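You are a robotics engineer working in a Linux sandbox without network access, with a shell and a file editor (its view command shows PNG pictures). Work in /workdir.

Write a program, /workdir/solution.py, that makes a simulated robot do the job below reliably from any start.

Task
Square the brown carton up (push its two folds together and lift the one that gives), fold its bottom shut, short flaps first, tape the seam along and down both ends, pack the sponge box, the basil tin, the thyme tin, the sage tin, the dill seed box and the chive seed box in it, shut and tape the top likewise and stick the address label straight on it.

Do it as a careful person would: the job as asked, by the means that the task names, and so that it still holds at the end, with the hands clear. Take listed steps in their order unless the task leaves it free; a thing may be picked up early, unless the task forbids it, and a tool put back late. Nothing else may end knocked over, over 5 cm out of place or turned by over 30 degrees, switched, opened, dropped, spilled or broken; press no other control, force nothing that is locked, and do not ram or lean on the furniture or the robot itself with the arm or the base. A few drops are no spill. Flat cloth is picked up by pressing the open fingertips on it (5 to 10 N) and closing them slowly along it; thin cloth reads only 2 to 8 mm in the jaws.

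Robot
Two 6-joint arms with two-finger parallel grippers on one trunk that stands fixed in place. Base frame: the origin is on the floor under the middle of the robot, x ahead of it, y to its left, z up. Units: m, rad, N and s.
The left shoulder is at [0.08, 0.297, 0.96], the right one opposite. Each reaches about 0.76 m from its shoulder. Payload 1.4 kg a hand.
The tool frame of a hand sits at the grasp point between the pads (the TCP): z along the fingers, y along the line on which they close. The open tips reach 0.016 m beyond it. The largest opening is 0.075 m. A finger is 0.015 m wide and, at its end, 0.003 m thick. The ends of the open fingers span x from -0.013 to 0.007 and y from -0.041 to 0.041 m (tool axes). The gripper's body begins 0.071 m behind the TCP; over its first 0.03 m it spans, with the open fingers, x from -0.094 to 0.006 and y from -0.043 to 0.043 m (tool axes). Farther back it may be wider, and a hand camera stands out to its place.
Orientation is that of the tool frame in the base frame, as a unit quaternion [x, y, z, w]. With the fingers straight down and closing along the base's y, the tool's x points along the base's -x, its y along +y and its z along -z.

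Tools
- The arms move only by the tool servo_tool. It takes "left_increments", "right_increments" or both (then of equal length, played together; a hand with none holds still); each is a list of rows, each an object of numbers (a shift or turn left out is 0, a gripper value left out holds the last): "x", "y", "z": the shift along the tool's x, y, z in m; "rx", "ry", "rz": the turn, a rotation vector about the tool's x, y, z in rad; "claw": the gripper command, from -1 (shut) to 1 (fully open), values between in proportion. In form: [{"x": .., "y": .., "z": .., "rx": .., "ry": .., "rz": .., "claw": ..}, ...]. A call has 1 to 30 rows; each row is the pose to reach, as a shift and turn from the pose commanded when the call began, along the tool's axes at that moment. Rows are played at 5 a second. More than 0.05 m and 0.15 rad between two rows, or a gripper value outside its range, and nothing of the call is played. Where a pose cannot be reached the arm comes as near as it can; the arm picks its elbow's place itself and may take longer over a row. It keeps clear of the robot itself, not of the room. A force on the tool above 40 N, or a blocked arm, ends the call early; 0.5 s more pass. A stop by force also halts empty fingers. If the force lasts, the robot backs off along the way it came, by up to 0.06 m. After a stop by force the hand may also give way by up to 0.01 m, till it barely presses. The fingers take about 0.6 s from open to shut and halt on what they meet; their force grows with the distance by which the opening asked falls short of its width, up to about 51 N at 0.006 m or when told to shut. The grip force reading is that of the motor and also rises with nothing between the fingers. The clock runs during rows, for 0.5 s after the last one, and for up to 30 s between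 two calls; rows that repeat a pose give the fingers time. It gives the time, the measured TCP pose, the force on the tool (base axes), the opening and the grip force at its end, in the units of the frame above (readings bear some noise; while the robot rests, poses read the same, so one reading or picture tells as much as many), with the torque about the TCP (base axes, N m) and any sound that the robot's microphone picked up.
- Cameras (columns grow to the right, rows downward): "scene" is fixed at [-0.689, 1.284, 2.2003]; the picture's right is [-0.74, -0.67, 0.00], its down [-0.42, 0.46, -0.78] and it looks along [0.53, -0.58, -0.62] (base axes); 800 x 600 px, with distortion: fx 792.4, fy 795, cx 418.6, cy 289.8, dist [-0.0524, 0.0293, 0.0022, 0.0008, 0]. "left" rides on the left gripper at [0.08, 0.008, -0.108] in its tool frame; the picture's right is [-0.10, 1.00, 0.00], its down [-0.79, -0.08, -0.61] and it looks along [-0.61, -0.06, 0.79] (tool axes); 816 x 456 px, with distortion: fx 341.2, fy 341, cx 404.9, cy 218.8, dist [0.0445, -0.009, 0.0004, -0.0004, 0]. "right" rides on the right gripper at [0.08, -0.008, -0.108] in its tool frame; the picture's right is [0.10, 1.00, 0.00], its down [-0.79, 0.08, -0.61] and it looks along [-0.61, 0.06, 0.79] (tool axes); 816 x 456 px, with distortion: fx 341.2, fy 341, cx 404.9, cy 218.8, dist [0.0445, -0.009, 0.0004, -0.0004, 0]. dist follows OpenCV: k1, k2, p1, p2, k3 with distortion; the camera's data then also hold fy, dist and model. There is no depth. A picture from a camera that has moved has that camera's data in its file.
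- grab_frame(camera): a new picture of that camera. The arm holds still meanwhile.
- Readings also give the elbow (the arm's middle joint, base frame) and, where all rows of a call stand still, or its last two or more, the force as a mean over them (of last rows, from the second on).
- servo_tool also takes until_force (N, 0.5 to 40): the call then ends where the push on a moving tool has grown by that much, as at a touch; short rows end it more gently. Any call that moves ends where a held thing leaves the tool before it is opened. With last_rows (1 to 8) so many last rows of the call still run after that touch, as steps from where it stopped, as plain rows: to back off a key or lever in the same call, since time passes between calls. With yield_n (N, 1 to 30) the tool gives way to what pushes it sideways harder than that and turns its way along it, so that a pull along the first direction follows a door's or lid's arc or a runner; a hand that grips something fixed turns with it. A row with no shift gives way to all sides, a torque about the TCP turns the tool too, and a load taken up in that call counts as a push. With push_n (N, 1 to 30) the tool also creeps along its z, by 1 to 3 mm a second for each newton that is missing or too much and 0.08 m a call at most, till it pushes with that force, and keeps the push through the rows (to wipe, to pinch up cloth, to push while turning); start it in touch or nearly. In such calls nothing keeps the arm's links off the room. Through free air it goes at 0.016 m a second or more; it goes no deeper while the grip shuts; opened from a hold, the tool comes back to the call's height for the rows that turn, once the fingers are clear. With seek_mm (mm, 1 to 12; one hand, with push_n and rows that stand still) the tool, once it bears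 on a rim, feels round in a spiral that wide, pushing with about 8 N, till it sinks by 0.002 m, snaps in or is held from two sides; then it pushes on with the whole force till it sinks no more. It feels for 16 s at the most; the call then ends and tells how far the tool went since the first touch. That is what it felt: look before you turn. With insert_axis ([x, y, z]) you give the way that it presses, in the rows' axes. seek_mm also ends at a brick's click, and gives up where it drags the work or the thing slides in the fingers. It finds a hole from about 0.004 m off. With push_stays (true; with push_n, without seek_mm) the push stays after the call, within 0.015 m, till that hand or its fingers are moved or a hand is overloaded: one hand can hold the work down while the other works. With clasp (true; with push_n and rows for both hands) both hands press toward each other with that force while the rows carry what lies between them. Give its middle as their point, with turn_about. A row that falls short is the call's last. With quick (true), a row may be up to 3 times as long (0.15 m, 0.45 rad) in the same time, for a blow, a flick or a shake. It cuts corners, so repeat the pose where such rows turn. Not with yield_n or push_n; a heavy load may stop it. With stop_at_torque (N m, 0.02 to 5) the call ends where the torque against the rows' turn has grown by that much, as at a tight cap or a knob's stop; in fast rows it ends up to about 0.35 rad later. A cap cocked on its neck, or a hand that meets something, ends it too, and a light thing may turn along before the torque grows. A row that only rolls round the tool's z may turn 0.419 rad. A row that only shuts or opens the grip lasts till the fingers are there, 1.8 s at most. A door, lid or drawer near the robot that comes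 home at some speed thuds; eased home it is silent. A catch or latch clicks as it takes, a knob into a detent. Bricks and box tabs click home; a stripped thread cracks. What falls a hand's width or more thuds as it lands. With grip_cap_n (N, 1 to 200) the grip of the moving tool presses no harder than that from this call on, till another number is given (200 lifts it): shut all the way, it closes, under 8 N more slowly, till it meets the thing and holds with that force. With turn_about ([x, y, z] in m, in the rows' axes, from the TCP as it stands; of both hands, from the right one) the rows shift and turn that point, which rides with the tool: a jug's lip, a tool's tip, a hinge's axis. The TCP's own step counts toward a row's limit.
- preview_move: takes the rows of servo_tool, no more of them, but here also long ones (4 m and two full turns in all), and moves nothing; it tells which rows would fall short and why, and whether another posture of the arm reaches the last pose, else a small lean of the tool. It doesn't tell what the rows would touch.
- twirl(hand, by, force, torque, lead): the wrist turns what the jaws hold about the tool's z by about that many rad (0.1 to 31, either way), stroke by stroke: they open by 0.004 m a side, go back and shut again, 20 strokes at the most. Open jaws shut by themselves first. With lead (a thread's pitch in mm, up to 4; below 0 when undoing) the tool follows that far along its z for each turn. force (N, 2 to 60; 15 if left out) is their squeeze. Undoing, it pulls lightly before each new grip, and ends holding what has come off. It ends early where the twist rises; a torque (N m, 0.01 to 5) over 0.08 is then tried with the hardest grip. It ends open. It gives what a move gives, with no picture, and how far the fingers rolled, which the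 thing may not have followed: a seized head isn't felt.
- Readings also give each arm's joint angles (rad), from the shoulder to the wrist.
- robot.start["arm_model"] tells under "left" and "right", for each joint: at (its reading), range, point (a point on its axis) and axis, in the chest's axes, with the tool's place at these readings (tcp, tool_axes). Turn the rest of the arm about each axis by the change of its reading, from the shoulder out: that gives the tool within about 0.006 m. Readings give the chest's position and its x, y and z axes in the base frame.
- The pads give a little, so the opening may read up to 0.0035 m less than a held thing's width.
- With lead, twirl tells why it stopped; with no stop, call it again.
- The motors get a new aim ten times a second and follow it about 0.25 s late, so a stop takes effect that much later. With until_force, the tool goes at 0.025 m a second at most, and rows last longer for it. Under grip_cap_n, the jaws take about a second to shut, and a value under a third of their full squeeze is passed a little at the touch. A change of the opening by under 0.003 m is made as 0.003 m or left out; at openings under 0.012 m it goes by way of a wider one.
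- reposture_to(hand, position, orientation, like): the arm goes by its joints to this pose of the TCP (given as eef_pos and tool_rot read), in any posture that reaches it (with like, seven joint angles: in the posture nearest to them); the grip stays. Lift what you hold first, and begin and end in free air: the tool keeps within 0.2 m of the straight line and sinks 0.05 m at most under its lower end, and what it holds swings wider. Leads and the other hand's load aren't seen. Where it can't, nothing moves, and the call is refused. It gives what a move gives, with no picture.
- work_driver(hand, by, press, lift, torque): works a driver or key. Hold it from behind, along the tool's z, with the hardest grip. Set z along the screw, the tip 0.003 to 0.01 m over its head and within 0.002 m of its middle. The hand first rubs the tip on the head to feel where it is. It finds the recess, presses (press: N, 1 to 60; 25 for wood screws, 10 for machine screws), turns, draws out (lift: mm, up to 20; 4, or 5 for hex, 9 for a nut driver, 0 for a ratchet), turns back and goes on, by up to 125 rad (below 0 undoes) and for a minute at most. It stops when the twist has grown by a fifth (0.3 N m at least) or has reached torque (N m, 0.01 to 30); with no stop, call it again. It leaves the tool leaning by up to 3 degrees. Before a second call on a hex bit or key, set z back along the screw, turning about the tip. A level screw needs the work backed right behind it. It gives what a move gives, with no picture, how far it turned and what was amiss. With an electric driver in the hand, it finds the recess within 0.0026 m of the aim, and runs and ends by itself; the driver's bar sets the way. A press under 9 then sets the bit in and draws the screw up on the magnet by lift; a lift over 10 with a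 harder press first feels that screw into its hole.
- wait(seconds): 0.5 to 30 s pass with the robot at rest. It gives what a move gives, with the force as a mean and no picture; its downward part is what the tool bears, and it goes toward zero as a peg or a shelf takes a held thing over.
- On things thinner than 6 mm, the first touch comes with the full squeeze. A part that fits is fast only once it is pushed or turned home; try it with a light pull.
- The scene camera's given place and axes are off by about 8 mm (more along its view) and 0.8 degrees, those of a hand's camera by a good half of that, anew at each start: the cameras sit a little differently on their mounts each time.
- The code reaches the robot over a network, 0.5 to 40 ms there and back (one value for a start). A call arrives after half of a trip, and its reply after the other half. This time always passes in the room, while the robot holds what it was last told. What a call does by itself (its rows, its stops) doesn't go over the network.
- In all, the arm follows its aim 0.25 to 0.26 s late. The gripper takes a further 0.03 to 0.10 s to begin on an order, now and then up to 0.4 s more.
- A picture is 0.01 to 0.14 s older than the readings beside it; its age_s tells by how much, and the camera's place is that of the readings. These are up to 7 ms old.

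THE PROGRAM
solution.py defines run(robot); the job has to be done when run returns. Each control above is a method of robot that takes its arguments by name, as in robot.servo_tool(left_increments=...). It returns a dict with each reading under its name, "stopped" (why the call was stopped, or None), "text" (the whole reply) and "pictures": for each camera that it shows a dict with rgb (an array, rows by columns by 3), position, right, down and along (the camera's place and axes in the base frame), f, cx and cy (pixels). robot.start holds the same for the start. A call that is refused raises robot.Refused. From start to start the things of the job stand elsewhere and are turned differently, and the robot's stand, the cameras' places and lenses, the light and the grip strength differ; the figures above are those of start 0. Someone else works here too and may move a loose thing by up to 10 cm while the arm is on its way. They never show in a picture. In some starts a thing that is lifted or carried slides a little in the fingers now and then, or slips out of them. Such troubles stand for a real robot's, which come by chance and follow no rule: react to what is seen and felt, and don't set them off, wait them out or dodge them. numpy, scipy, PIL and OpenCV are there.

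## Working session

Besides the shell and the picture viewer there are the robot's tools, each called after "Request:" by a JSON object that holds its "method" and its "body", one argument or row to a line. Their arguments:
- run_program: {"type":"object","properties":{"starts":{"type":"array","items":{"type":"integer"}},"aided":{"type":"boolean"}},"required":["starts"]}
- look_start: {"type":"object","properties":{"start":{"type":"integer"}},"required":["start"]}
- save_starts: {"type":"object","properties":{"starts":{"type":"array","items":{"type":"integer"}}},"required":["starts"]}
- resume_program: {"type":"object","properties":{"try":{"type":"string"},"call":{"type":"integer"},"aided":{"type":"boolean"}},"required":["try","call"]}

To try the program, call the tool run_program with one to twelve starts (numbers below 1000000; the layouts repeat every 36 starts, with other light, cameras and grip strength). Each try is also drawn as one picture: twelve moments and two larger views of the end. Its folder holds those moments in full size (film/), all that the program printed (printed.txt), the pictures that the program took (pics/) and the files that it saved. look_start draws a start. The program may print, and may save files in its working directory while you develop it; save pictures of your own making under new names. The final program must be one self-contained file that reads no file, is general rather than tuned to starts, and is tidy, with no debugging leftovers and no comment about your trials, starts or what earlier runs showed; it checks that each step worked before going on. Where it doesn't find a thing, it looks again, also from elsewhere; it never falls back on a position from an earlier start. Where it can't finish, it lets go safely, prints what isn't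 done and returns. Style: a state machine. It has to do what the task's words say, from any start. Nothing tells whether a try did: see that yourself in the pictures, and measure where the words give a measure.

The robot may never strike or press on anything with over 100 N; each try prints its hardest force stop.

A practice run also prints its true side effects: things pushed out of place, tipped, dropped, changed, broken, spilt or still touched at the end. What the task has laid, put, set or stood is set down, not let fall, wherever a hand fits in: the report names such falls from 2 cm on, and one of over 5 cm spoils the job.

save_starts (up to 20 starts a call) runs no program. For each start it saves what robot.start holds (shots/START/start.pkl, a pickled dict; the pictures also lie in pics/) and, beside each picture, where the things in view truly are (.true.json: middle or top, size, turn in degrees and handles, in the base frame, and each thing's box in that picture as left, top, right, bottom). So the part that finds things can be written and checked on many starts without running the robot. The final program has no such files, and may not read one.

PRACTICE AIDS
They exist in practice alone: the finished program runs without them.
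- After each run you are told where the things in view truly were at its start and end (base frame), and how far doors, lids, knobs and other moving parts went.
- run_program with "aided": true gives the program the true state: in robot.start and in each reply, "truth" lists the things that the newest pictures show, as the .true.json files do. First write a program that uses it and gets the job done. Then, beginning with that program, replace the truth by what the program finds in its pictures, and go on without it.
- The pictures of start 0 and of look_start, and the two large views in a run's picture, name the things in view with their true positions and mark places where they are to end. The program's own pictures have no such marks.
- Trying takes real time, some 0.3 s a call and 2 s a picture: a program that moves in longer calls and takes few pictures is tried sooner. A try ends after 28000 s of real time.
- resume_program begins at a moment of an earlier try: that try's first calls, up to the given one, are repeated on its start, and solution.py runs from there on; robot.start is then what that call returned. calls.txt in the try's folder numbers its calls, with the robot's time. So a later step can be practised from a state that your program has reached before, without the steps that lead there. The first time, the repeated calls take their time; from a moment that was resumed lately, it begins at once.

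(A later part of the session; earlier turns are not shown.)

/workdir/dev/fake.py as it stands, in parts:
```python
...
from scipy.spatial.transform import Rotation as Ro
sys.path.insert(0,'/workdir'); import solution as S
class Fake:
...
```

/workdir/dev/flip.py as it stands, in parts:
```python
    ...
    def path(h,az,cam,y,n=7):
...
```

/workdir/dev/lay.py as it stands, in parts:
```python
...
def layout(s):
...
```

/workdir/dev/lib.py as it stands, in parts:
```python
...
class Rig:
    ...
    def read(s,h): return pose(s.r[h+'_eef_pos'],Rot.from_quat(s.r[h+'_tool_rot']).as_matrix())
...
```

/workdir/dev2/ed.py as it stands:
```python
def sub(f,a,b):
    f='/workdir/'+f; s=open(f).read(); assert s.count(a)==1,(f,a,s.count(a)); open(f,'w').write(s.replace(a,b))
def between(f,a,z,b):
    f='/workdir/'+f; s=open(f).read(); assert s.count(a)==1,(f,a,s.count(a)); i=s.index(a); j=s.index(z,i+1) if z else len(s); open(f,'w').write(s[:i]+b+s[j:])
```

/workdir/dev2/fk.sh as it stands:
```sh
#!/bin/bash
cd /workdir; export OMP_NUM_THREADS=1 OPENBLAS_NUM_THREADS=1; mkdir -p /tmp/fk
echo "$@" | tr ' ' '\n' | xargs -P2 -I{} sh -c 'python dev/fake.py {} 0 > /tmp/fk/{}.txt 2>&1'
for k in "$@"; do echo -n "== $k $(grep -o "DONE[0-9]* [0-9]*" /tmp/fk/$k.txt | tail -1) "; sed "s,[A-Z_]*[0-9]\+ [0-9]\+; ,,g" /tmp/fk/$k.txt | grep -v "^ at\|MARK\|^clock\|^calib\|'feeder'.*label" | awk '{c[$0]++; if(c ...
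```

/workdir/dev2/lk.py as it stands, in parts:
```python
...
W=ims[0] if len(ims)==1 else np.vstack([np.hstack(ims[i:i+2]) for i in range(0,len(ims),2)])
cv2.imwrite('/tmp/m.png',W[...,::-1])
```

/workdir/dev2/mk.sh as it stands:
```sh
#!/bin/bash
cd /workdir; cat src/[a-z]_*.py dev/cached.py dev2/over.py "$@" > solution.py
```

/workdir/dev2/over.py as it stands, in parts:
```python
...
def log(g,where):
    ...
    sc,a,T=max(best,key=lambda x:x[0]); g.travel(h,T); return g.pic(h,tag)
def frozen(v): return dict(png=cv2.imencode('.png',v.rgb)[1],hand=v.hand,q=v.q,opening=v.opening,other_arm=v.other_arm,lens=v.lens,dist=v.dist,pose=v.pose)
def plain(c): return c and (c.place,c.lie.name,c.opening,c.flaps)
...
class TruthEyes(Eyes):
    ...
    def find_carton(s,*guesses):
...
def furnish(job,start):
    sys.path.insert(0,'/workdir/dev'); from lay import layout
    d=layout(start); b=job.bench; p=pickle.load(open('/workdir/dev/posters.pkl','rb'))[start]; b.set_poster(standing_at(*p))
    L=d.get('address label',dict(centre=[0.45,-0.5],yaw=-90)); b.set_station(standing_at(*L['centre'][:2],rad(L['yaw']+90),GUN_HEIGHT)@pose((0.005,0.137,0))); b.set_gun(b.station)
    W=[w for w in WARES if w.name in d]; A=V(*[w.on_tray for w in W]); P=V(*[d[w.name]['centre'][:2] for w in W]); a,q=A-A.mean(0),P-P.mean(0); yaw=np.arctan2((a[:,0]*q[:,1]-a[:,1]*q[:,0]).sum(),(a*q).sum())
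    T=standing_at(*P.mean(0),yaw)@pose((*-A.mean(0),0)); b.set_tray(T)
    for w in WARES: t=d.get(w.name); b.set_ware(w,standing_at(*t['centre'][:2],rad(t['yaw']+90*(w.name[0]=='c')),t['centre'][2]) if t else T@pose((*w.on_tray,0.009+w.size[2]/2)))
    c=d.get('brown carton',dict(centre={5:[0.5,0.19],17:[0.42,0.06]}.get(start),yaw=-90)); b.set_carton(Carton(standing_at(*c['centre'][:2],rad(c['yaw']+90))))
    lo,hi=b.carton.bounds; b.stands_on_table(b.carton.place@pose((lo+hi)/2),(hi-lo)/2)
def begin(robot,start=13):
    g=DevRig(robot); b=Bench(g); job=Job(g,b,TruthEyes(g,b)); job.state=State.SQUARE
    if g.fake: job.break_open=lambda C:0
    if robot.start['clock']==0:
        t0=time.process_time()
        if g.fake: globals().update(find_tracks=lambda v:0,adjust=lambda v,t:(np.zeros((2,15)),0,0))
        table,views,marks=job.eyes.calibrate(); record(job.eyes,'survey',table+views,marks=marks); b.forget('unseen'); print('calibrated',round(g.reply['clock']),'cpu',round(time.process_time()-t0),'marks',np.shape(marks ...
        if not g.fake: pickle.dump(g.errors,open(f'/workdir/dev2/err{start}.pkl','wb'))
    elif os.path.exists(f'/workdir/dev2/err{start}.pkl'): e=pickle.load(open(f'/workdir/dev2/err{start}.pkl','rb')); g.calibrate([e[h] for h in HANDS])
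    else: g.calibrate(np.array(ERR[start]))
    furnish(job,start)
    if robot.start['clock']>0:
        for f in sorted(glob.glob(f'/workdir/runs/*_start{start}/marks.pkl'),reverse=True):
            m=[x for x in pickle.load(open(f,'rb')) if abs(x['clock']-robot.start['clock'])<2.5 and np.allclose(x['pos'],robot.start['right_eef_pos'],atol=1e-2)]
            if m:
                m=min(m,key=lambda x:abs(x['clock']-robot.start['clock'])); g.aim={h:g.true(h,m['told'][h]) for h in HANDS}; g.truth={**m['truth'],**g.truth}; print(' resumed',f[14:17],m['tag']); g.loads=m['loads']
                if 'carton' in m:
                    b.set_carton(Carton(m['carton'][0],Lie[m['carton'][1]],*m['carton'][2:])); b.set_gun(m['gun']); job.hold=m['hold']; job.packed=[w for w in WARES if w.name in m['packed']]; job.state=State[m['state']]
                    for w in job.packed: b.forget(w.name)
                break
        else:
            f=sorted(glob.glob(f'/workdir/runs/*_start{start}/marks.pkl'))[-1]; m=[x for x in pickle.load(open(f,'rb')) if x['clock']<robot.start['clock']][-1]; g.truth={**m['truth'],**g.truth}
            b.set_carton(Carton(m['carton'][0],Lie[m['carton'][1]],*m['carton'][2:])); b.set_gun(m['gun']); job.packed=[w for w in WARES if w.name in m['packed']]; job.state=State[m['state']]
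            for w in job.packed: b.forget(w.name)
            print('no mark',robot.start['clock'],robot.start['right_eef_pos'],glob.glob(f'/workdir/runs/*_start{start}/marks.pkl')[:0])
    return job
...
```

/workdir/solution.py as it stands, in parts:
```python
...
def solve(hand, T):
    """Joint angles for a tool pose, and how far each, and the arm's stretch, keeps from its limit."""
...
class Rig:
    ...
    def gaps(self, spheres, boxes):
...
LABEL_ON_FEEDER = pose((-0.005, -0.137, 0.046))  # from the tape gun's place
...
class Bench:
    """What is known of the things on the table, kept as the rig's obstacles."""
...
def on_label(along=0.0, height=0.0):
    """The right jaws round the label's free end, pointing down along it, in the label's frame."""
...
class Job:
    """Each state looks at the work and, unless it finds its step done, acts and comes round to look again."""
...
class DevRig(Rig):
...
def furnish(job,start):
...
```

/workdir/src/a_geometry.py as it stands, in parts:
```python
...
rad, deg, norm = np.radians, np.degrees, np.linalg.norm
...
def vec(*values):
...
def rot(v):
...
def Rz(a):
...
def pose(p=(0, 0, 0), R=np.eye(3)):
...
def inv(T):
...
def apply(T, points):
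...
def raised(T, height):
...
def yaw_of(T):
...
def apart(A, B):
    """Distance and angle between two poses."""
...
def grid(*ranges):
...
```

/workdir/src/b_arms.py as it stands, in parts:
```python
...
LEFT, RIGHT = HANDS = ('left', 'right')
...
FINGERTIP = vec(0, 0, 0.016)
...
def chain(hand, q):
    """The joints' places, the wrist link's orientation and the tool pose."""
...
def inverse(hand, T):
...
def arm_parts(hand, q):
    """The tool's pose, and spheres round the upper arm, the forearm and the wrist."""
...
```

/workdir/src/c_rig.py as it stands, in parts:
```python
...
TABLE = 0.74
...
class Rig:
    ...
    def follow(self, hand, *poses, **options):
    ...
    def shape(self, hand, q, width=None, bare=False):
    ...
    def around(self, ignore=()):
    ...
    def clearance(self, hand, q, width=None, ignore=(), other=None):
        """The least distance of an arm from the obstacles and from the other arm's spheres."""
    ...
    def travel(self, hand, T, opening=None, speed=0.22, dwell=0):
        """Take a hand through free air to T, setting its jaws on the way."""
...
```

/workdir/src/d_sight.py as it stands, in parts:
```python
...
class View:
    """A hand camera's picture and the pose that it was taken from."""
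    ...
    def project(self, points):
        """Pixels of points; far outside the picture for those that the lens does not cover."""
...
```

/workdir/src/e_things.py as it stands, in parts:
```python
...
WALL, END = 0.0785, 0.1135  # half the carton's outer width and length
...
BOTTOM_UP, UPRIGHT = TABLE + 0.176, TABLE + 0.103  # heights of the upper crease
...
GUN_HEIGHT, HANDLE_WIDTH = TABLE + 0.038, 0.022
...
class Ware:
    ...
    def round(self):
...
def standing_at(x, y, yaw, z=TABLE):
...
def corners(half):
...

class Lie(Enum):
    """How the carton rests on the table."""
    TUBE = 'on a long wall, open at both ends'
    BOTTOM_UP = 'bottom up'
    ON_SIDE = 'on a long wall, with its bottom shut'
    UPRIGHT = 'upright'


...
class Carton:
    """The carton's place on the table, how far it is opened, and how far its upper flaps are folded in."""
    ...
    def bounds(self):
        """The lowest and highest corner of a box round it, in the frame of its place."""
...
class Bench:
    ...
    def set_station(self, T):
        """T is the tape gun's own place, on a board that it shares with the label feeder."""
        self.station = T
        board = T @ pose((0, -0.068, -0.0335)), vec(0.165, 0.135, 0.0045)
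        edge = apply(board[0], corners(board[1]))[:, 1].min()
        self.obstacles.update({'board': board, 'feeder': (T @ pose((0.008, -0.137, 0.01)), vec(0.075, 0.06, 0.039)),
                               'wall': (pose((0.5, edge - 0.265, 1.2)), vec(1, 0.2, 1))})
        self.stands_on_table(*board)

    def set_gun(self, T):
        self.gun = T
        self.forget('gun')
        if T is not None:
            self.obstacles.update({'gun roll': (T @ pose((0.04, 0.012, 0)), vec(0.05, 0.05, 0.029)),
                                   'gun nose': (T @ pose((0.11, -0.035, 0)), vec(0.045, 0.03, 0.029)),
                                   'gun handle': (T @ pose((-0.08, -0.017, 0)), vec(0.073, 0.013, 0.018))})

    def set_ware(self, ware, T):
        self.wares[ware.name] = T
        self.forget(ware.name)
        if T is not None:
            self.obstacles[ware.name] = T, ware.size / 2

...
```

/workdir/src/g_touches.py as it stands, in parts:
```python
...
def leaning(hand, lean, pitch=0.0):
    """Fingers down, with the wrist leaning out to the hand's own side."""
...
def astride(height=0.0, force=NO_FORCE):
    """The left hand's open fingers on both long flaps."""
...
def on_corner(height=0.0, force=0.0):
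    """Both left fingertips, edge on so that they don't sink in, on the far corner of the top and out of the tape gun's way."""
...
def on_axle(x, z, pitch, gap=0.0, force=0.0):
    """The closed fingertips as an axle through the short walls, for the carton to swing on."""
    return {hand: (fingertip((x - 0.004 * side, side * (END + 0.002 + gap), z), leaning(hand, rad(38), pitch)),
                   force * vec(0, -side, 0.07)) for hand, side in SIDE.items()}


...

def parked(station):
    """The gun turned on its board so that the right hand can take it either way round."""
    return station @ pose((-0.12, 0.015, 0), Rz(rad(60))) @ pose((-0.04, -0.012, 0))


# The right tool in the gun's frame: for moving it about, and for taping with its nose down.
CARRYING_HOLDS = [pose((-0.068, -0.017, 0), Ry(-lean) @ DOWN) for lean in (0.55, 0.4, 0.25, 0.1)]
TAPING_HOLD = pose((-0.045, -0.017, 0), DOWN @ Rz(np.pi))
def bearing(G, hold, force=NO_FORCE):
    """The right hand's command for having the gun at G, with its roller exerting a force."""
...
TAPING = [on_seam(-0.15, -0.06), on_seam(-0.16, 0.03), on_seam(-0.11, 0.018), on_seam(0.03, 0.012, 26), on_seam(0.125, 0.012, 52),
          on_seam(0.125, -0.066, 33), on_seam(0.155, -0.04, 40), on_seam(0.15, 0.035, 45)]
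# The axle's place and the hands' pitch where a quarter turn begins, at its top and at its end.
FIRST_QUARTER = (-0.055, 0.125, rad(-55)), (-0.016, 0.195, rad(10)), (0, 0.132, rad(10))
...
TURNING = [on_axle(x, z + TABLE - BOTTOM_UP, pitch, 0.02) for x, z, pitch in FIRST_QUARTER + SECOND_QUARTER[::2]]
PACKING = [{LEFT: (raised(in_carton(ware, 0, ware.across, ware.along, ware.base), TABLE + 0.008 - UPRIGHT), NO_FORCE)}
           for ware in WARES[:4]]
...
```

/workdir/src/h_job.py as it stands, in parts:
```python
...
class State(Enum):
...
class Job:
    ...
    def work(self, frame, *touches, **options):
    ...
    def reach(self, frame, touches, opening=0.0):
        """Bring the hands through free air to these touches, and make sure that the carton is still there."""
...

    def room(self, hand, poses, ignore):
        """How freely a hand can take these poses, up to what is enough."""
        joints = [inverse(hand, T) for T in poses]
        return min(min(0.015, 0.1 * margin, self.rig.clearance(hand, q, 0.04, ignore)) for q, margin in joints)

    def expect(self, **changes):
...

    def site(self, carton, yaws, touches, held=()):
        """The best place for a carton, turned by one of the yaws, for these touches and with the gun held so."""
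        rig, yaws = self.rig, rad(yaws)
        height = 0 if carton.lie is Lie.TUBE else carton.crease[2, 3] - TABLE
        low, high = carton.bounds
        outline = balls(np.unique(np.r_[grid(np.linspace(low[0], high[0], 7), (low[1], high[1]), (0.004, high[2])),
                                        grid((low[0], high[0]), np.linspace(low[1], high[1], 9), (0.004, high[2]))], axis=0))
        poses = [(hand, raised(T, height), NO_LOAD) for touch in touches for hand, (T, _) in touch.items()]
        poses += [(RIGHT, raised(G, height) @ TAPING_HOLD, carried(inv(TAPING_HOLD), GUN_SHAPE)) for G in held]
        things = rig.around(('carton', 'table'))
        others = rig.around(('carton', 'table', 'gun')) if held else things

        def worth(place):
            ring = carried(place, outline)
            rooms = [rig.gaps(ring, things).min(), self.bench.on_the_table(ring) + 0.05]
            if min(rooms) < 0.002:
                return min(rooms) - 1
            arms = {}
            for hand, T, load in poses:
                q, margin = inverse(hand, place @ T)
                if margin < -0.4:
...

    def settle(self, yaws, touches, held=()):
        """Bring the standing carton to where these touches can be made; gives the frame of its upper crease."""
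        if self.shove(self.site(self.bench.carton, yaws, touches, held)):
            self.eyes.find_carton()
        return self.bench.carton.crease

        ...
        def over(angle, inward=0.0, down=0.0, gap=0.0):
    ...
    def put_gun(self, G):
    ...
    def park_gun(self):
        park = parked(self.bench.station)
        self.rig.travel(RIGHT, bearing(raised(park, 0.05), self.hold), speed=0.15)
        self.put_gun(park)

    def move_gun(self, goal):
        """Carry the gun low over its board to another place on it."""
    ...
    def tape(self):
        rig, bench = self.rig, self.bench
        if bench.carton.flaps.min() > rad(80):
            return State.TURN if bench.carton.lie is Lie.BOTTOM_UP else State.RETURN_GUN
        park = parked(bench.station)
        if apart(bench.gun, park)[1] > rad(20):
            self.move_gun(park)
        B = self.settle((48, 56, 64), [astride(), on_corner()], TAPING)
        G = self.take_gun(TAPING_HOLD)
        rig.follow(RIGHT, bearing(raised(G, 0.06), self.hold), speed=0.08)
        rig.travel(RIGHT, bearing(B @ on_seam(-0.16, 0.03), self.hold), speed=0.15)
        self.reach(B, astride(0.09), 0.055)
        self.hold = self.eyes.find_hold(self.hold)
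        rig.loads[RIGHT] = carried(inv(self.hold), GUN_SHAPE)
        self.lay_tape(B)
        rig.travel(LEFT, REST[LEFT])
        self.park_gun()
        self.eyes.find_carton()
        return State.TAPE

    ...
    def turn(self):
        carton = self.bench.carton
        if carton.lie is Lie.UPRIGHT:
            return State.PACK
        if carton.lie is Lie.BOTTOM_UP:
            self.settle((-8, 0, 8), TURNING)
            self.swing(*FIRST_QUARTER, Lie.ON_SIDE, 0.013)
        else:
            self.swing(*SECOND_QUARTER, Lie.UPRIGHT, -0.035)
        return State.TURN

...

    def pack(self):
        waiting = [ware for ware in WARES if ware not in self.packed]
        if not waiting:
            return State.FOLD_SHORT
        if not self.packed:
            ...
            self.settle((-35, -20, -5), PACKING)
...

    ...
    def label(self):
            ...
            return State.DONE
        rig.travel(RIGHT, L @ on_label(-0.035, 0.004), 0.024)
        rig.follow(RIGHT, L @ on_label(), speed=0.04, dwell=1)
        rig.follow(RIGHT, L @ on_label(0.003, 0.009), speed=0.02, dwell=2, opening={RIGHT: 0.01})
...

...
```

```bash
cd /workdir; cat > dev2/data.py <<'E'
"""offline access to recorded looks"""
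import sys,glob,pickle,os,importlib,time
os.environ.setdefault('OMP_NUM_THREADS','1'); os.environ.setdefault('OPENBLAS_NUM_THREADS','1')
sys.path.insert(0,'/workdir'); sys.path.insert(0,'/workdir/dev')
src=''.join(open(f).read() for f in sorted(glob.glob('/workdir/src/[a-z]_*.py')))
open('/tmp/srcall_%d.py'%os.getpid(),'w').write(src); exec(compile(src,'/tmp/srcall_%d.py'%os.getpid(),'exec'),globals())
np.set_printoptions(precision=4,suppress=True,linewidth=200)
def thaw(d):
    v=View(dict(rgb=cv2.imdecode(d['png'],1),f=d['lens'][0,0],fy=d['lens'][1,1],cx=d['lens'][0,2],cy=d['lens'][1,2],dist=d['dist']),d['hand'],d['q'],np.zeros(15),d['opening'],d['other_arm']); v.pose=d['pose']; return v
def files(run,kind='*'): return sorted(glob.glob(f'/workdir/runs/{run}*/look*_{kind}.pkl'))
def load(f):
    d=pickle.load(open(f,'rb')); d['views']=[thaw(v) for v in d['views']]; d['name']=f.split('/')[-2].replace('start','')+':'+f.split('look')[-1][:3]; return d
def carton_of(c): return Carton(c[0],Lie[c[1]],c[2],c[3])
def bright(im,g=0.7): return (255*(im/255.)**g).astype('uint8')
def show(ims,cols=2,scale=1.0):
    ims=[cv2.resize(i,None,fx=scale,fy=scale,interpolation=cv2.INTER_AREA) for i in ims]; h=max(i.shape[0] for i in ims); w=max(i.shape[1] for i in ims); cols=min(cols,len(ims))
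    W=np.zeros((h*((len(ims)+cols-1)//cols),w*cols,3),'uint8')
    for k,i in enumerate(ims): W[k//cols*h:k//cols*h+i.shape[0],k%cols*w:k%cols*w+i.shape[1]]=i if i.ndim==3 else i[...,None]
    cv2.imwrite('/tmp/m.png',W[...,::-1])
def ortho(v,z=TABLE,x=(0.15,0.85),y=(-0.8,0.75),res=0.002):
    xs=np.arange(x[1],x[0],-res); ys=np.arange(y[1],y[0],-res); P=np.stack([*np.meshgrid(xs,ys,indexing='ij'),np.full((len(xs),len(ys)),z)],-1)
    return cv2.remap(v.rgb,v.project(P).astype('float32'),None,cv2.INTER_LINEAR)
E
cat > /tmp/t1.py <<'E'
from data import *
ims=[]
for r in ('086_start3','086_start2','086_start5','086_start7','082_start0'):
    d=load(files(r,'survey')[0]); S=d['station']
    for k in (5,6):
        im=bright(ortho(d['views'][k],y=(-0.8,-0.2)))
        edge=apply(S@pose((0,-0.068,0)),corners(vec(.165,.135,0)))[:,1].min()
        c=int((-0.2-(edge-0.065))/0.002); im[::6,c]=(255,0,0); ims.append(im)
show(ims,5,0.8)
E
PYTHONPATH=dev2 python /tmp/t1.py
```

```text
Traceback (most recent call last):
  File "/tmp/t1.py", line 1, in <module>
    from data import *
  File "/workdir/dev2/data.py", line 6, in <module>
    open('/tmp/srcall_%d.py'%os.getpid(),'w').write(src); exec(compile(src,'/tmp/srcall_%d.py'%os.getpid(),'exec'),globals())
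                                                          ~~~~^^^^^^^^^^^^^^^^^^^^^^^^^^^^^^^^^^^^^^^^^^^^^^^^^^^^^^^^^^^^^^^
  File "/tmp/srcall_10788.py", line 10, in <module>
    import cv2
ModuleNotFoundError: No module named 'cv2'
```

View /tmp/m.png

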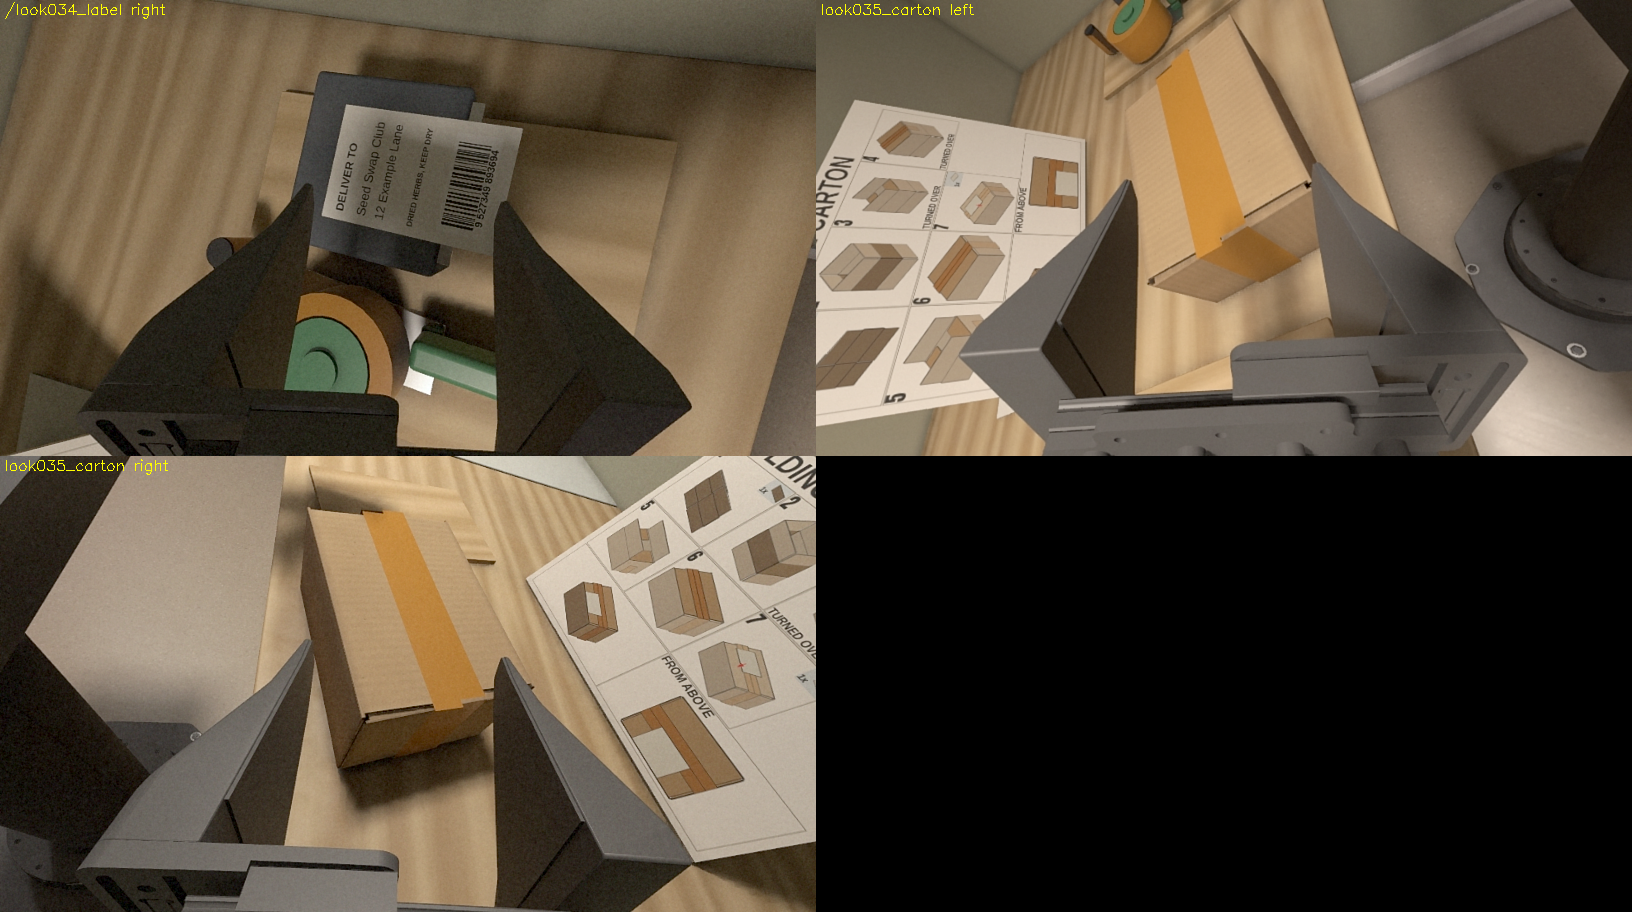

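```bash
cd /workdir; cat > dev2/py <<'E'
#!/bin/bash
rm -f /tmp/m.png /tmp/srcall_*; export OMP_NUM_THREADS=1 OPENBLAS_NUM_THREADS=1; PYTHONPATH=/workdir/dev2:$PYTHONPATH exec python "$@"
E
chmod +x dev2/py; sed -i 's/ \/tmp\/srcall_\*;/;/' dev2/py; sed -i "s/'\/tmp\/srcall_%d.py'%os.getpid()/'\/tmp\/srcall.py'/g" dev2/data.py; dev2/py /tmp/t1.py
```

```text
Traceback (most recent call last):
  File "/tmp/t1.py", line 7, in <module>
    edge=apply(S@pose((0,-0.068,0)),corners(vec(.165,.135,0)))[:,1].min()
               ~^~~~~~~~~~~~~~~~~~~
ValueError: matmul: Input operand 0 does not have enough dimensions (has 0, gufunc core with signature (n?,k),(k,m?)->(n?,m?) requires 1)
```

View /tmp/m.png

```text
The path /tmp/m.png does not exist. Please provide a valid path.
```

```bash
cd /workdir; cat >> dev2/data.py <<'E'
def start_of(d): return int(d['name'].split('_')[1].split(':')[0])
def station_of(start):
    from lay import layout
    L=layout(start)['address label']; return standing_at(*L['centre'][:2],rad(L['yaw']+90),GUN_HEIGHT)@pose((0.005,0.137,0))
E
sed -i "s/S=d\['station'\]/S=station_of(start_of(d))/" /tmp/t1.py; dev2/py /tmp/t1.py
```

```text
(no output)
```

View /tmp/m.png

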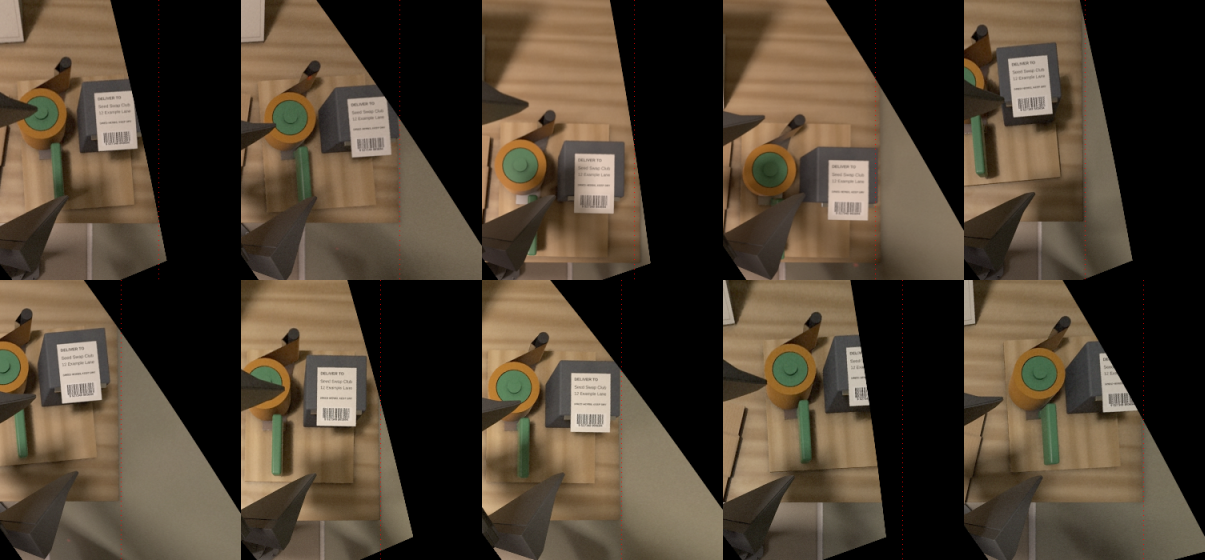

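```bash
cd /workdir; cat > /tmp/t1.py <<'E'
from data import *
S=station_of(3); edge=apply(S@pose((0,-0.068,0)),corners(vec(.165,.135,0)))[:,1].min()-0.065; print(edge)
for ax in range(0,360,45):
    G=pose((0.369,-0.433,0.937),rot(Rz(rad(ax))@X*rad(16))@Rz(rad(54))); T=G@TAPING_HOLD; q,m=inverse(RIGHT,T); (top,el,kn,wr),link,_=chain(RIGHT,q)
    print(ax,(apply(T,FINGERTIP)*1e3).round(),q.round(2),(el*1e3).round(),(kn*1e3).round(),(wr*1e3).round(),[round((p[:,1]-p[:,3]).min()-edge,3) for p in arm_parts(RIGHT,q)[1]])
E
dev2/py /tmp/t1.py | sed 's/np.float64//g'; grep -n "598.5\|595.5" runs/086_start3/calls.txt
```

```text
-0.5970002631162084
0 [ 356. -473.  909.] [-0.76  0.47  1.53  1.33  1.37  1.42] [ 162. -397. 1195.] [ 341. -568. 1147.] [ 330. -558. 1074.] [(0.15), (-0.016), (-0.044)]
45 [ 353. -476.  915.] [-0.68  0.56  1.35  1.51  1.54  1.51] [ 183. -401. 1184.] [ 378. -559. 1160.] [ 362. -547. 1088.] [(0.146), (-0.007), (-0.028)]
90 [ 352. -479.  925.] [-0.59  0.51  1.35  1.52  1.73  1.62] [ 183. -383. 1190.] [ 392. -525. 1179.] [ 378. -515. 1107.] [(0.164), (0.027), (0.008)]
135 [ 354. -481.  933.] [-0.53  0.34  1.53  1.34  1.84  1.68] [ 153. -355. 1209.] [ 370. -483. 1194.] [ 365. -480. 1120.] [(0.192), (0.069), (0.045)]
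180 [ 356. -482.  934.] [-0.55  0.14  1.79  1.07  1.81  1.63] [ 108. -329. 1222.] [ 321. -460. 1193.] [ 330. -466. 1119.] [(0.218), (0.092), (0.059)]
225 [ 359. -482.  928.] [-0.65  0.04  1.96  0.87  1.61  1.54] [  84. -319. 1224.] [ 281. -469. 1177.] [ 297. -482. 1105.] [(0.228), (0.083), (0.038)]
270 [ 361. -479.  918.] [-0.76  0.12  1.94  0.87  1.38  1.46] [  98. -336. 1222.] [ 275. -505. 1159.] [ 286. -515. 1086.] [(0.211), (0.047), (-0.001)]
315 [ 361. -475.  910.] [-0.8   0.31  1.76  1.08  1.29  1.4 ] [ 130. -371. 1212.] [ 301. -545. 1147.] [ 300. -545. 1073.] [(0.176), (0.007), (-0.034)]
256:256 595.5 s servo_tool
257:257 598.5 s servo_tool
```

```bash
cd /workdir; cat > /tmp/e.py <<'E'
from ed import *
between('src/g_touches.py',"# The axle's place","PACKING =",'''# The axle's place and the hands' pitch in each quarter turn: up till the carton hangs aslant, back, down onto
# its far edge, and forward over that edge.
FIRST_QUARTER = [(-0.055, 0.125, -55), (-0.04, 0.197, 8), (-0.075, 0.197, 8), (-0.07, 0.181, 8), (-0.025, 0.173, 12),
                 (0.005, 0.158, 15), (0.015, 0.132, 15)]
SECOND_QUARTER = [(-0.045, WALL, -30), (-0.04, 0.14, 10), (-0.1, 0.14, 10), (-0.095, 0.121, 10), (-0.05, 0.12, 12),
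                  (-0.02, 0.11, 15), (-0.01, 0.095, 15)]
TURNING = [on_axle(x, z + TABLE - BOTTOM_UP, pitch, 0.02) for x, z, pitch in FIRST_QUARTER[::2] + SECOND_QUARTER[::2]]
''')
sub('src/g_touches.py',"leaning(hand, rad(38), pitch)),","leaning(hand, rad(38), rad(pitch))),")
between('src/h_job.py',"            self.settle((-8, 0, 8), TURNING)","    def pack(",'''            self.settle((-8, 0, 8), TURNING, beyond=0.05)
            self.swing(FIRST_QUARTER, Lie.ON_SIDE)
        else:
            self.swing(SECOND_QUARTER, Lie.UPRIGHT)
        return State.TURN

    def swing(self, way, lie):
        """Lift the carton on an off-centre axle, so that it swings, and roll it on to a quarter turn."""
        carton, (start, top, *roll) = self.bench.carton, np.array(way)
        C = carton.place
        self.reach(C, on_axle(*start, gap=0.02))
        try:
            self.work(C, on_axle(*start, force=8), speed=0.05, dwell=1)
            self.work(C, *(on_axle(*start + (top - start) * t, force=8) for t in (0.35, 0.7, 1)), speed=0.04, turn=0.3, dwell=2)
            self.work(C, *(on_axle(*stop, force=8) for stop in roll), speed=0.04, dwell=2)
            self.work(C, on_axle(*roll[-1], gap=0.02), speed=0.05)
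        finally:
            self.eyes.find_carton(Carton(C @ pose(X * roll[-1][0]), lie, carton.opening), carton)

''')
sub('src/h_job.py','''    def site(self, carton, yaws, touches, held=()):
        """The best place for a carton, turned by one of the yaws, for these touches and with the gun held so."""''','''    def site(self, carton, yaws, touches, held=(), beyond=0.0):
        """The best place for a carton, turned by one of the yaws, for these touches, with the gun held so and room beyond it."""''')
sub('src/h_job.py','''        low, high = carton.bounds
        outline =''','''        low, high = carton.bounds[0], carton.bounds[1] + X * beyond
        outline =''')
sub('src/h_job.py','''        others = rig.around(('carton', 'table', 'gun')) if held else things
''','''        others = rig.around(('carton', 'table', 'gun')) if held else things
        things = things + list(gun_boxes(self.parking).values())
''')
sub('src/h_job.py','''    def settle(self, yaws, touches, held=()):''','''    def settle(self, yaws, touches, **needs):''')
sub('src/h_job.py','self.site(self.bench.carton, yaws, touches, held)):','self.site(self.bench.carton, yaws, touches, **needs)):')
sub('src/h_job.py','[astride(), on_corner()], TAPING)','[astride(), on_corner()], held=TAPING)')
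sub('src/h_job.py','''    def room(self, hand, poses, ignore):
        """How freely a hand can take these poses, up to what is enough."""
        joints = [inverse(hand, T) for T in poses]
        return min(min(0.015, 0.1 * margin, self.rig.clearance(hand, q, 0.04, ignore)) for q, margin in joints)
''','''    def room(self, hand, poses, ignore, enough=0.015):
        """How freely a hand can take these poses, up to what is enough."""
        joints = [inverse(hand, T) for T in poses]
        return min(min(enough, enough * margin / 0.15, self.rig.clearance(hand, q, 0.04, ignore)) for q, margin in joints)

    @functools.cached_property
    def parking(self):
        """The gun turned on its board so that the right hand can take it either way round."""
        def parked(back, turn):
            return self.bench.station @ pose((-back, 0.015, 0), Rz(rad(turn))) @ pose((-0.04, -0.012, 0))

        def worth(way):
            rooms = [self.room(RIGHT, [parked(*way) @ hold], ('gun', 'board', 'table', 'carton'), 0.03)
                     for hold in (TAPING_HOLD, *CARRYING_HOLDS)]
            return min(rooms[0], max(rooms[1:])) - 0.03 * abs(way[0] - 0.12) - 1e-4 * abs(way[1] - 60)

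        return parked(*max(grid((0.12, 0.105, 0.09, 0.075), (50, 60, 70, 80)), key=worth))
''')
sub('src/h_job.py','''        park = parked(self.bench.station)
        self.rig.travel(RIGHT, bearing(raised(park, 0.05), self.hold), speed=0.15)
        self.put_gun(park)''','''        self.rig.travel(RIGHT, bearing(raised(self.parking, 0.05), self.hold), speed=0.15)
        self.put_gun(self.parking)''')
sub('src/h_job.py','''        park = parked(bench.station)
        if apart(bench.gun, park)[1] > rad(20):
            self.move_gun(park)''','''        if apart(bench.gun, self.parking)[1] > rad(20):
            self.move_gun(self.parking)''')
between('src/g_touches.py',"def parked(","# The right tool in","")
between('src/e_things.py',"            self.obstacles.update({'gun roll'","    def set_ware","            self.obstacles.update(gun_boxes(T))\n\n")
sub('src/e_things.py',"class Lie(Enum):",'''def gun_boxes(T):
    return {'gun roll': (T @ pose((0.04, 0.012, 0)), vec(0.05, 0.05, 0.029)),
            'gun nose': (T @ pose((0.11, -0.035, 0)), vec(0.045, 0.03, 0.029)),
            'gun handle': (T @ pose((-0.08, -0.017, 0)), vec(0.073, 0.013, 0.018))}


class Lie(Enum):''')
sub('src/e_things.py',"edge - 0.265","edge - 0.235")
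sub('dev2/over.py',"    if robot.start['clock']>0:\n        for f","    g.fake and print('  park',apply(inv(b.station),apply(job.parking,(0.04,0.012,0)))[0].round(3),round(deg(yaw_of(inv(b.station)@job.parking))))\n    if robot.start['clock']>0:\n        for f")
E
PYTHONPATH=dev2 python /tmp/e.py; dev2/mk.sh dev2/x2.py; time dev2/fk.sh 2 3 16 19 13 18 9 15
```

```text
== 2 DONE30 1162   park -0.105 60;TROUBLE 1147 no free way for the right hand [];
== 3 DONE30 1167   park -0.12 50;
== 16 DONE30 1185   park -0.12 70;
== 19 DONE30 1191   park -0.12 60;
== 13 DONE30 1196   park -0.12 60;
== 18 DONE30 1188   park -0.12 50;
== 9 DONE30 1213   park -0.12 60;
== 15 DONE30 1244   park -0.12 50;
real	2m19.854s
user	4m25.760s
sys	0m0.849s
```

```bash
cd /workdir; cat > /tmp/t1.py <<'E'
import sys; sys.path.insert(0,'/workdir'); sys.path.insert(0,'/workdir/dev')
from solution import *
from fake import Fake
for st in (2,13,18,19,0,9,16,5,15,12,4):
    r=Fake(str(st),'0'); g=DevRig(r); b=Bench(g); job=Job(g,b,None); furnish(job,st); L=b.station@LABEL_ON_FEEDER; o=[]
    for T in (L@on_label(-0.035,0.004),L@on_label(-0.035,0.06)):
        q,m=solve(RIGHT,T); sp=g.shape(RIGHT,q,0.024); o+=[m.min().round(2),m.argmin(),{n:round(g.gaps(sp,[x]).min()*1e3) for n,x in g.obstacles.items() if g.gaps(sp,[x]).min()<0.03}]
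    print(st,b.station[:2,3].round(2),round(deg(yaw_of(b.station))),*o)
E
python /tmp/t1.py
```

```text
2 [ 0.38 -0.31] -1 0.02 2 {'stand': 16, 'feeder': 11} 0.15 2 {}
13 [ 0.41 -0.31] 0 0.09 2 {'stand': 29, 'feeder': 11} 0.21 2 {}
18 [ 0.39 -0.35] 9 0.37 2 {'feeder': 11, 'wall': 27} 0.46 2 {'wall': 27}
19 [ 0.41 -0.39] -9 0.19 2 {'stand': 23, 'feeder': 11} 0.29 2 {}
0 [ 0.54 -0.37] 3 0.71 2 {'feeder': 11} 0.77 2 {}
9 [ 0.6  -0.36] -7 0.71 5 {'feeder': 11} 0.71 5 {}
16 [ 0.53 -0.27] -10 0.31 2 {'feeder': 11} 0.39 2 {}
5 [ 0.56 -0.22] 5 0.51 2 {'feeder': 11} 0.57 2 {}
15 [ 0.5  -0.39] 0 0.57 2 {'feeder': 11} 0.64 2 {}
12 [ 0.45 -0.33] -13 0.07 2 {'feeder': 11} 0.18 2 {}
4 [ 0.47 -0.29] 12 0.4 2 {'feeder': 11} 0.48 2 {}
```

```bash
cd /workdir; cat > /tmp/e.py <<'E'
from ed import *
sub('src/h_job.py','''        rig.travel(RIGHT, L @ on_label(-0.035, 0.004), 0.024)
        rig.follow(RIGHT, L @ on_label(), speed''','''        rig.travel(RIGHT, L @ on_label(-0.03, 0.06), 0.024)
        rig.follow(RIGHT, L @ on_label(-0.03, 0.004), L @ on_label(), speed''')
E
dev2/py /tmp/e.py
cat > /tmp/t1.py <<'E'
from data import *
BINS=12
def kernels():
    y,x=np.mgrid[-8:9,-8:9]; out=[]
    for a in np.arange(BINS)*np.pi/BINS:
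        n,t=x*np.cos(a)+y*np.sin(a),y*np.cos(a)-x*np.sin(a)
        def d(s): k=n*np.exp(-n*n/(2*s*s)-t*t/(2*2.8**2)); return k/(k*n).sum()
        out.append((d(0.9)-d(2.4)).astype('float32'))
    return out
K=kernels()
def edges(rgb):
    L=np.log(rgb.astype('float32')+15)@np.array([[.3,.5,.2],[1,-1,0],[.5,.5,-1]],'float32').T
    r=np.array([np.sqrt((cv2.filter2D(L,-1,k)**2).sum(2)) for k in K])
    return r
ims=[]
for f,k in ((files('086_start3','carton')[0],0),(files('086_start5','carton')[0],1),(files('086_start2','carton')[5],0)):
    v=load(f)['views'][k]; t=time.time(); r=edges(v.rgb); print(time.time()-t,np.median(r),np.percentile(r,[80,90,95]),np.median(v.rgb))
    noise=cv2.blur(np.median(r,0),(31,31))
    ims+=[bright(v.rgb),np.clip((r.max(0)/noise-2)*50,0,255).astype('uint8')]
show(ims,2,0.8)
E
dev2/py /tmp/t1.py
```

```text
0.5344350337982178 0.007457462 [0.0156 0.025  0.0389] 52.0
0.5138494968414307 0.004225907 [0.0104 0.0219 0.0418] 113.0
0.49718570709228516 0.0038333975 [0.009  0.0173 0.0304] 70.0
```

View /tmp/m.png

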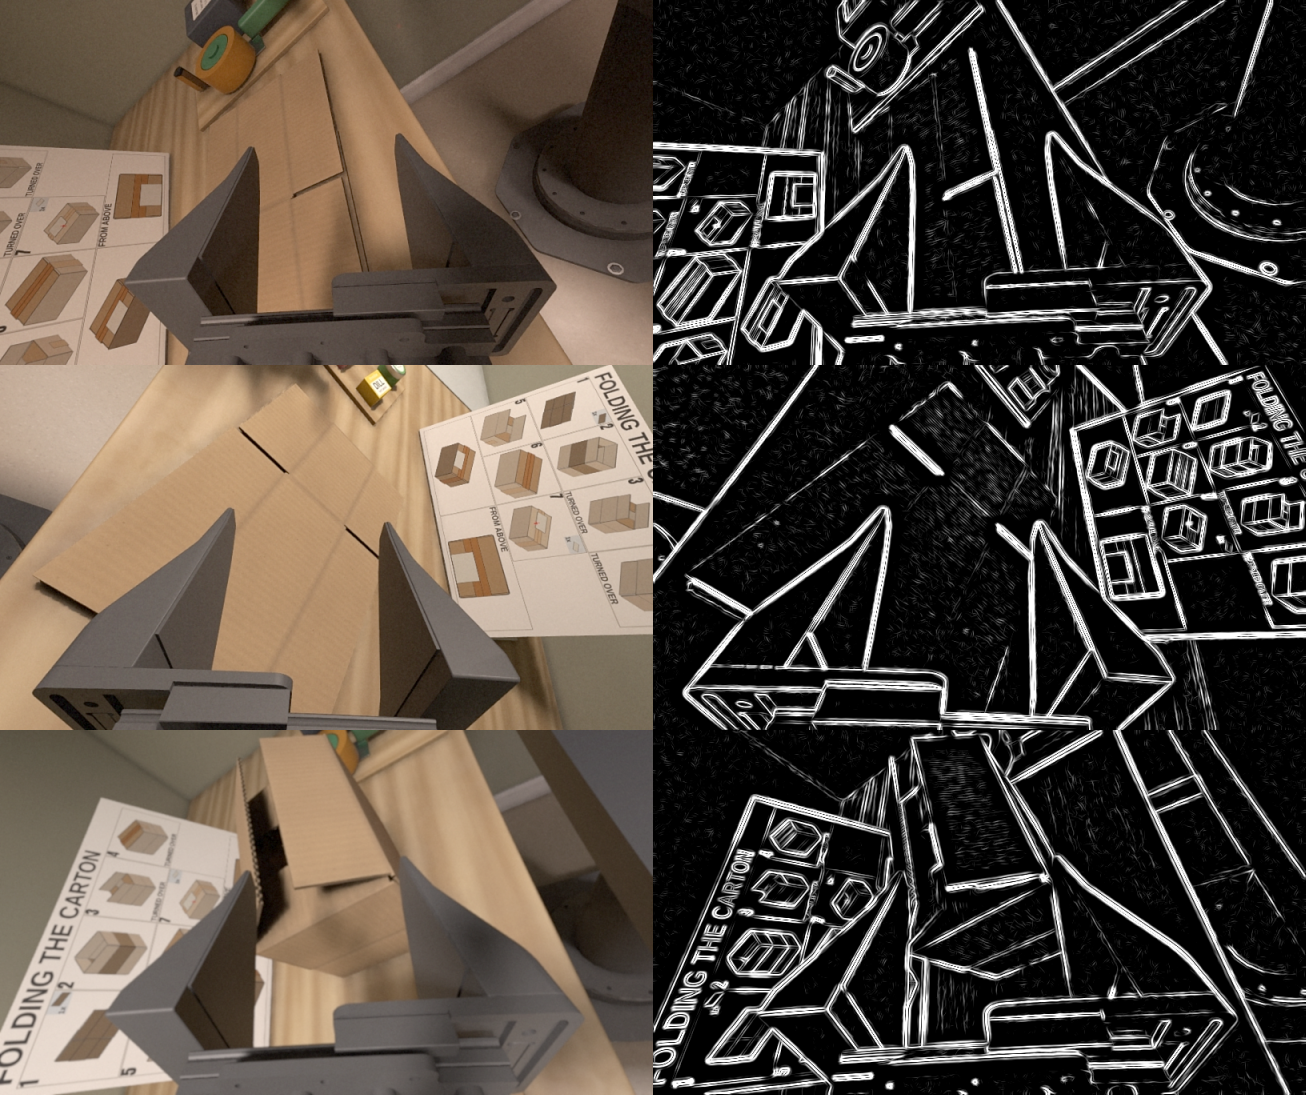

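```bash
cd /workdir; cat > /tmp/t1.py <<'E'
from data import *
d=load(files('086_start5','carton')[-1])
for n,t in d['truth'].items():
    if 'back' in n or 'right' in n: continue
    print(n,{k:v for k,v in t.items() if k not in('name','box','centre','yaw','kind','shut','open','unit','moves')})
E
dev2/py /tmp/t1.py | cut -c1-220
```

```text
sponge box {'size': [0.08, 0.052, 0.042], 'tilt': 3, 'foot_top_z': [0.743, 0.79]}
brown carton inside {'top': [0.496, 0.031, 0.748], 'size': [0.208, 0.138]}
basil tin {'size': [0.05, 0.05, 0.032], 'tilt': 6, 'foot_top_z': [0.743, 0.78]}
thyme tin {'size': [0.05, 0.05, 0.032], 'tilt': 1, 'foot_top_z': [0.747, 0.78]}
sage tin {'size': [0.05, 0.05, 0.032], 'tilt': 3, 'foot_top_z': [0.786, 0.82]}
dill seed box {'size': [0.06, 0.042, 0.024], 'tilt': 1, 'foot_top_z': [0.778, 0.803]}
chive seed box {'size': [0.06, 0.042, 0.024], 'tilt': 1, 'foot_top_z': [0.802, 0.827]}
address label {'size': [0.076, 0.114, 0.0], 'tilt': 0, 'foot_top_z': [0.845, 0.847]}
brown carton front bottom flap {'handles': [[0.491, 0.112, 0.742]], 'axis': [-0.18, 0.98, 0.0], 'pivot': [0.564, 0.089, 0.742], 'now': 90.0, 'shut_open': [90.0, 0.0]}
brown carton left bottom flap {'handles': [[0.461, 0.11, 0.745]], 'axis': [-0.97, -0.22, 0.0], 'pivot': [0.469, 0.182, 0.746], 'now': 89.7, 'shut_open': [90.0, 0.0]}
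brown carton left wall {'axis': [0.0, 0.0, -1.0], 'pivot': [0.398, 0.113, 0.792], 'now': 87.4, 'shut_open': [90.0, 0.0]}
brown carton front top flap {'handles': [[0.504, 0.034, 0.843]], 'axis': [0.25, -0.97, 0.0], 'pivot': [0.57, 0.051, 0.843], 'now': 90.3, 'shut_open': [90.0, 0.0]}
label feeder {'size': [0.12, 0.118, 0.075], 'tilt': 0, 'foot_top_z': [0.749, 0.824]}
tape board {'size': [0.27, 0.33, 0.009], 'tilt': 0, 'foot_top_z': [0.74, 0.749]}
green tape gun {'size': [0.307, 0.125, 0.058], 'tilt': 0, 'foot_top_z': [0.749, 0.807], 'handles': [[0.462, -0.247, 0.778]]}
goods board {'size': [0.19, 0.27, 0.009], 'tilt': 0, 'foot_top_z': [0.74, 0.749]}
brown carton {'size': [0.22, 0.101, 0.004], 'tilt': 90, 'foot_top_z': [0.742, 0.843]}
brown carton left top flap {'handles': [[0.489, 0.072, 0.836]], 'axis': [0.96, 0.29, 0.0], 'pivot': [0.469, 0.137, 0.839], 'now': 92.6, 'shut_open': [90.0, 0.0]}
```

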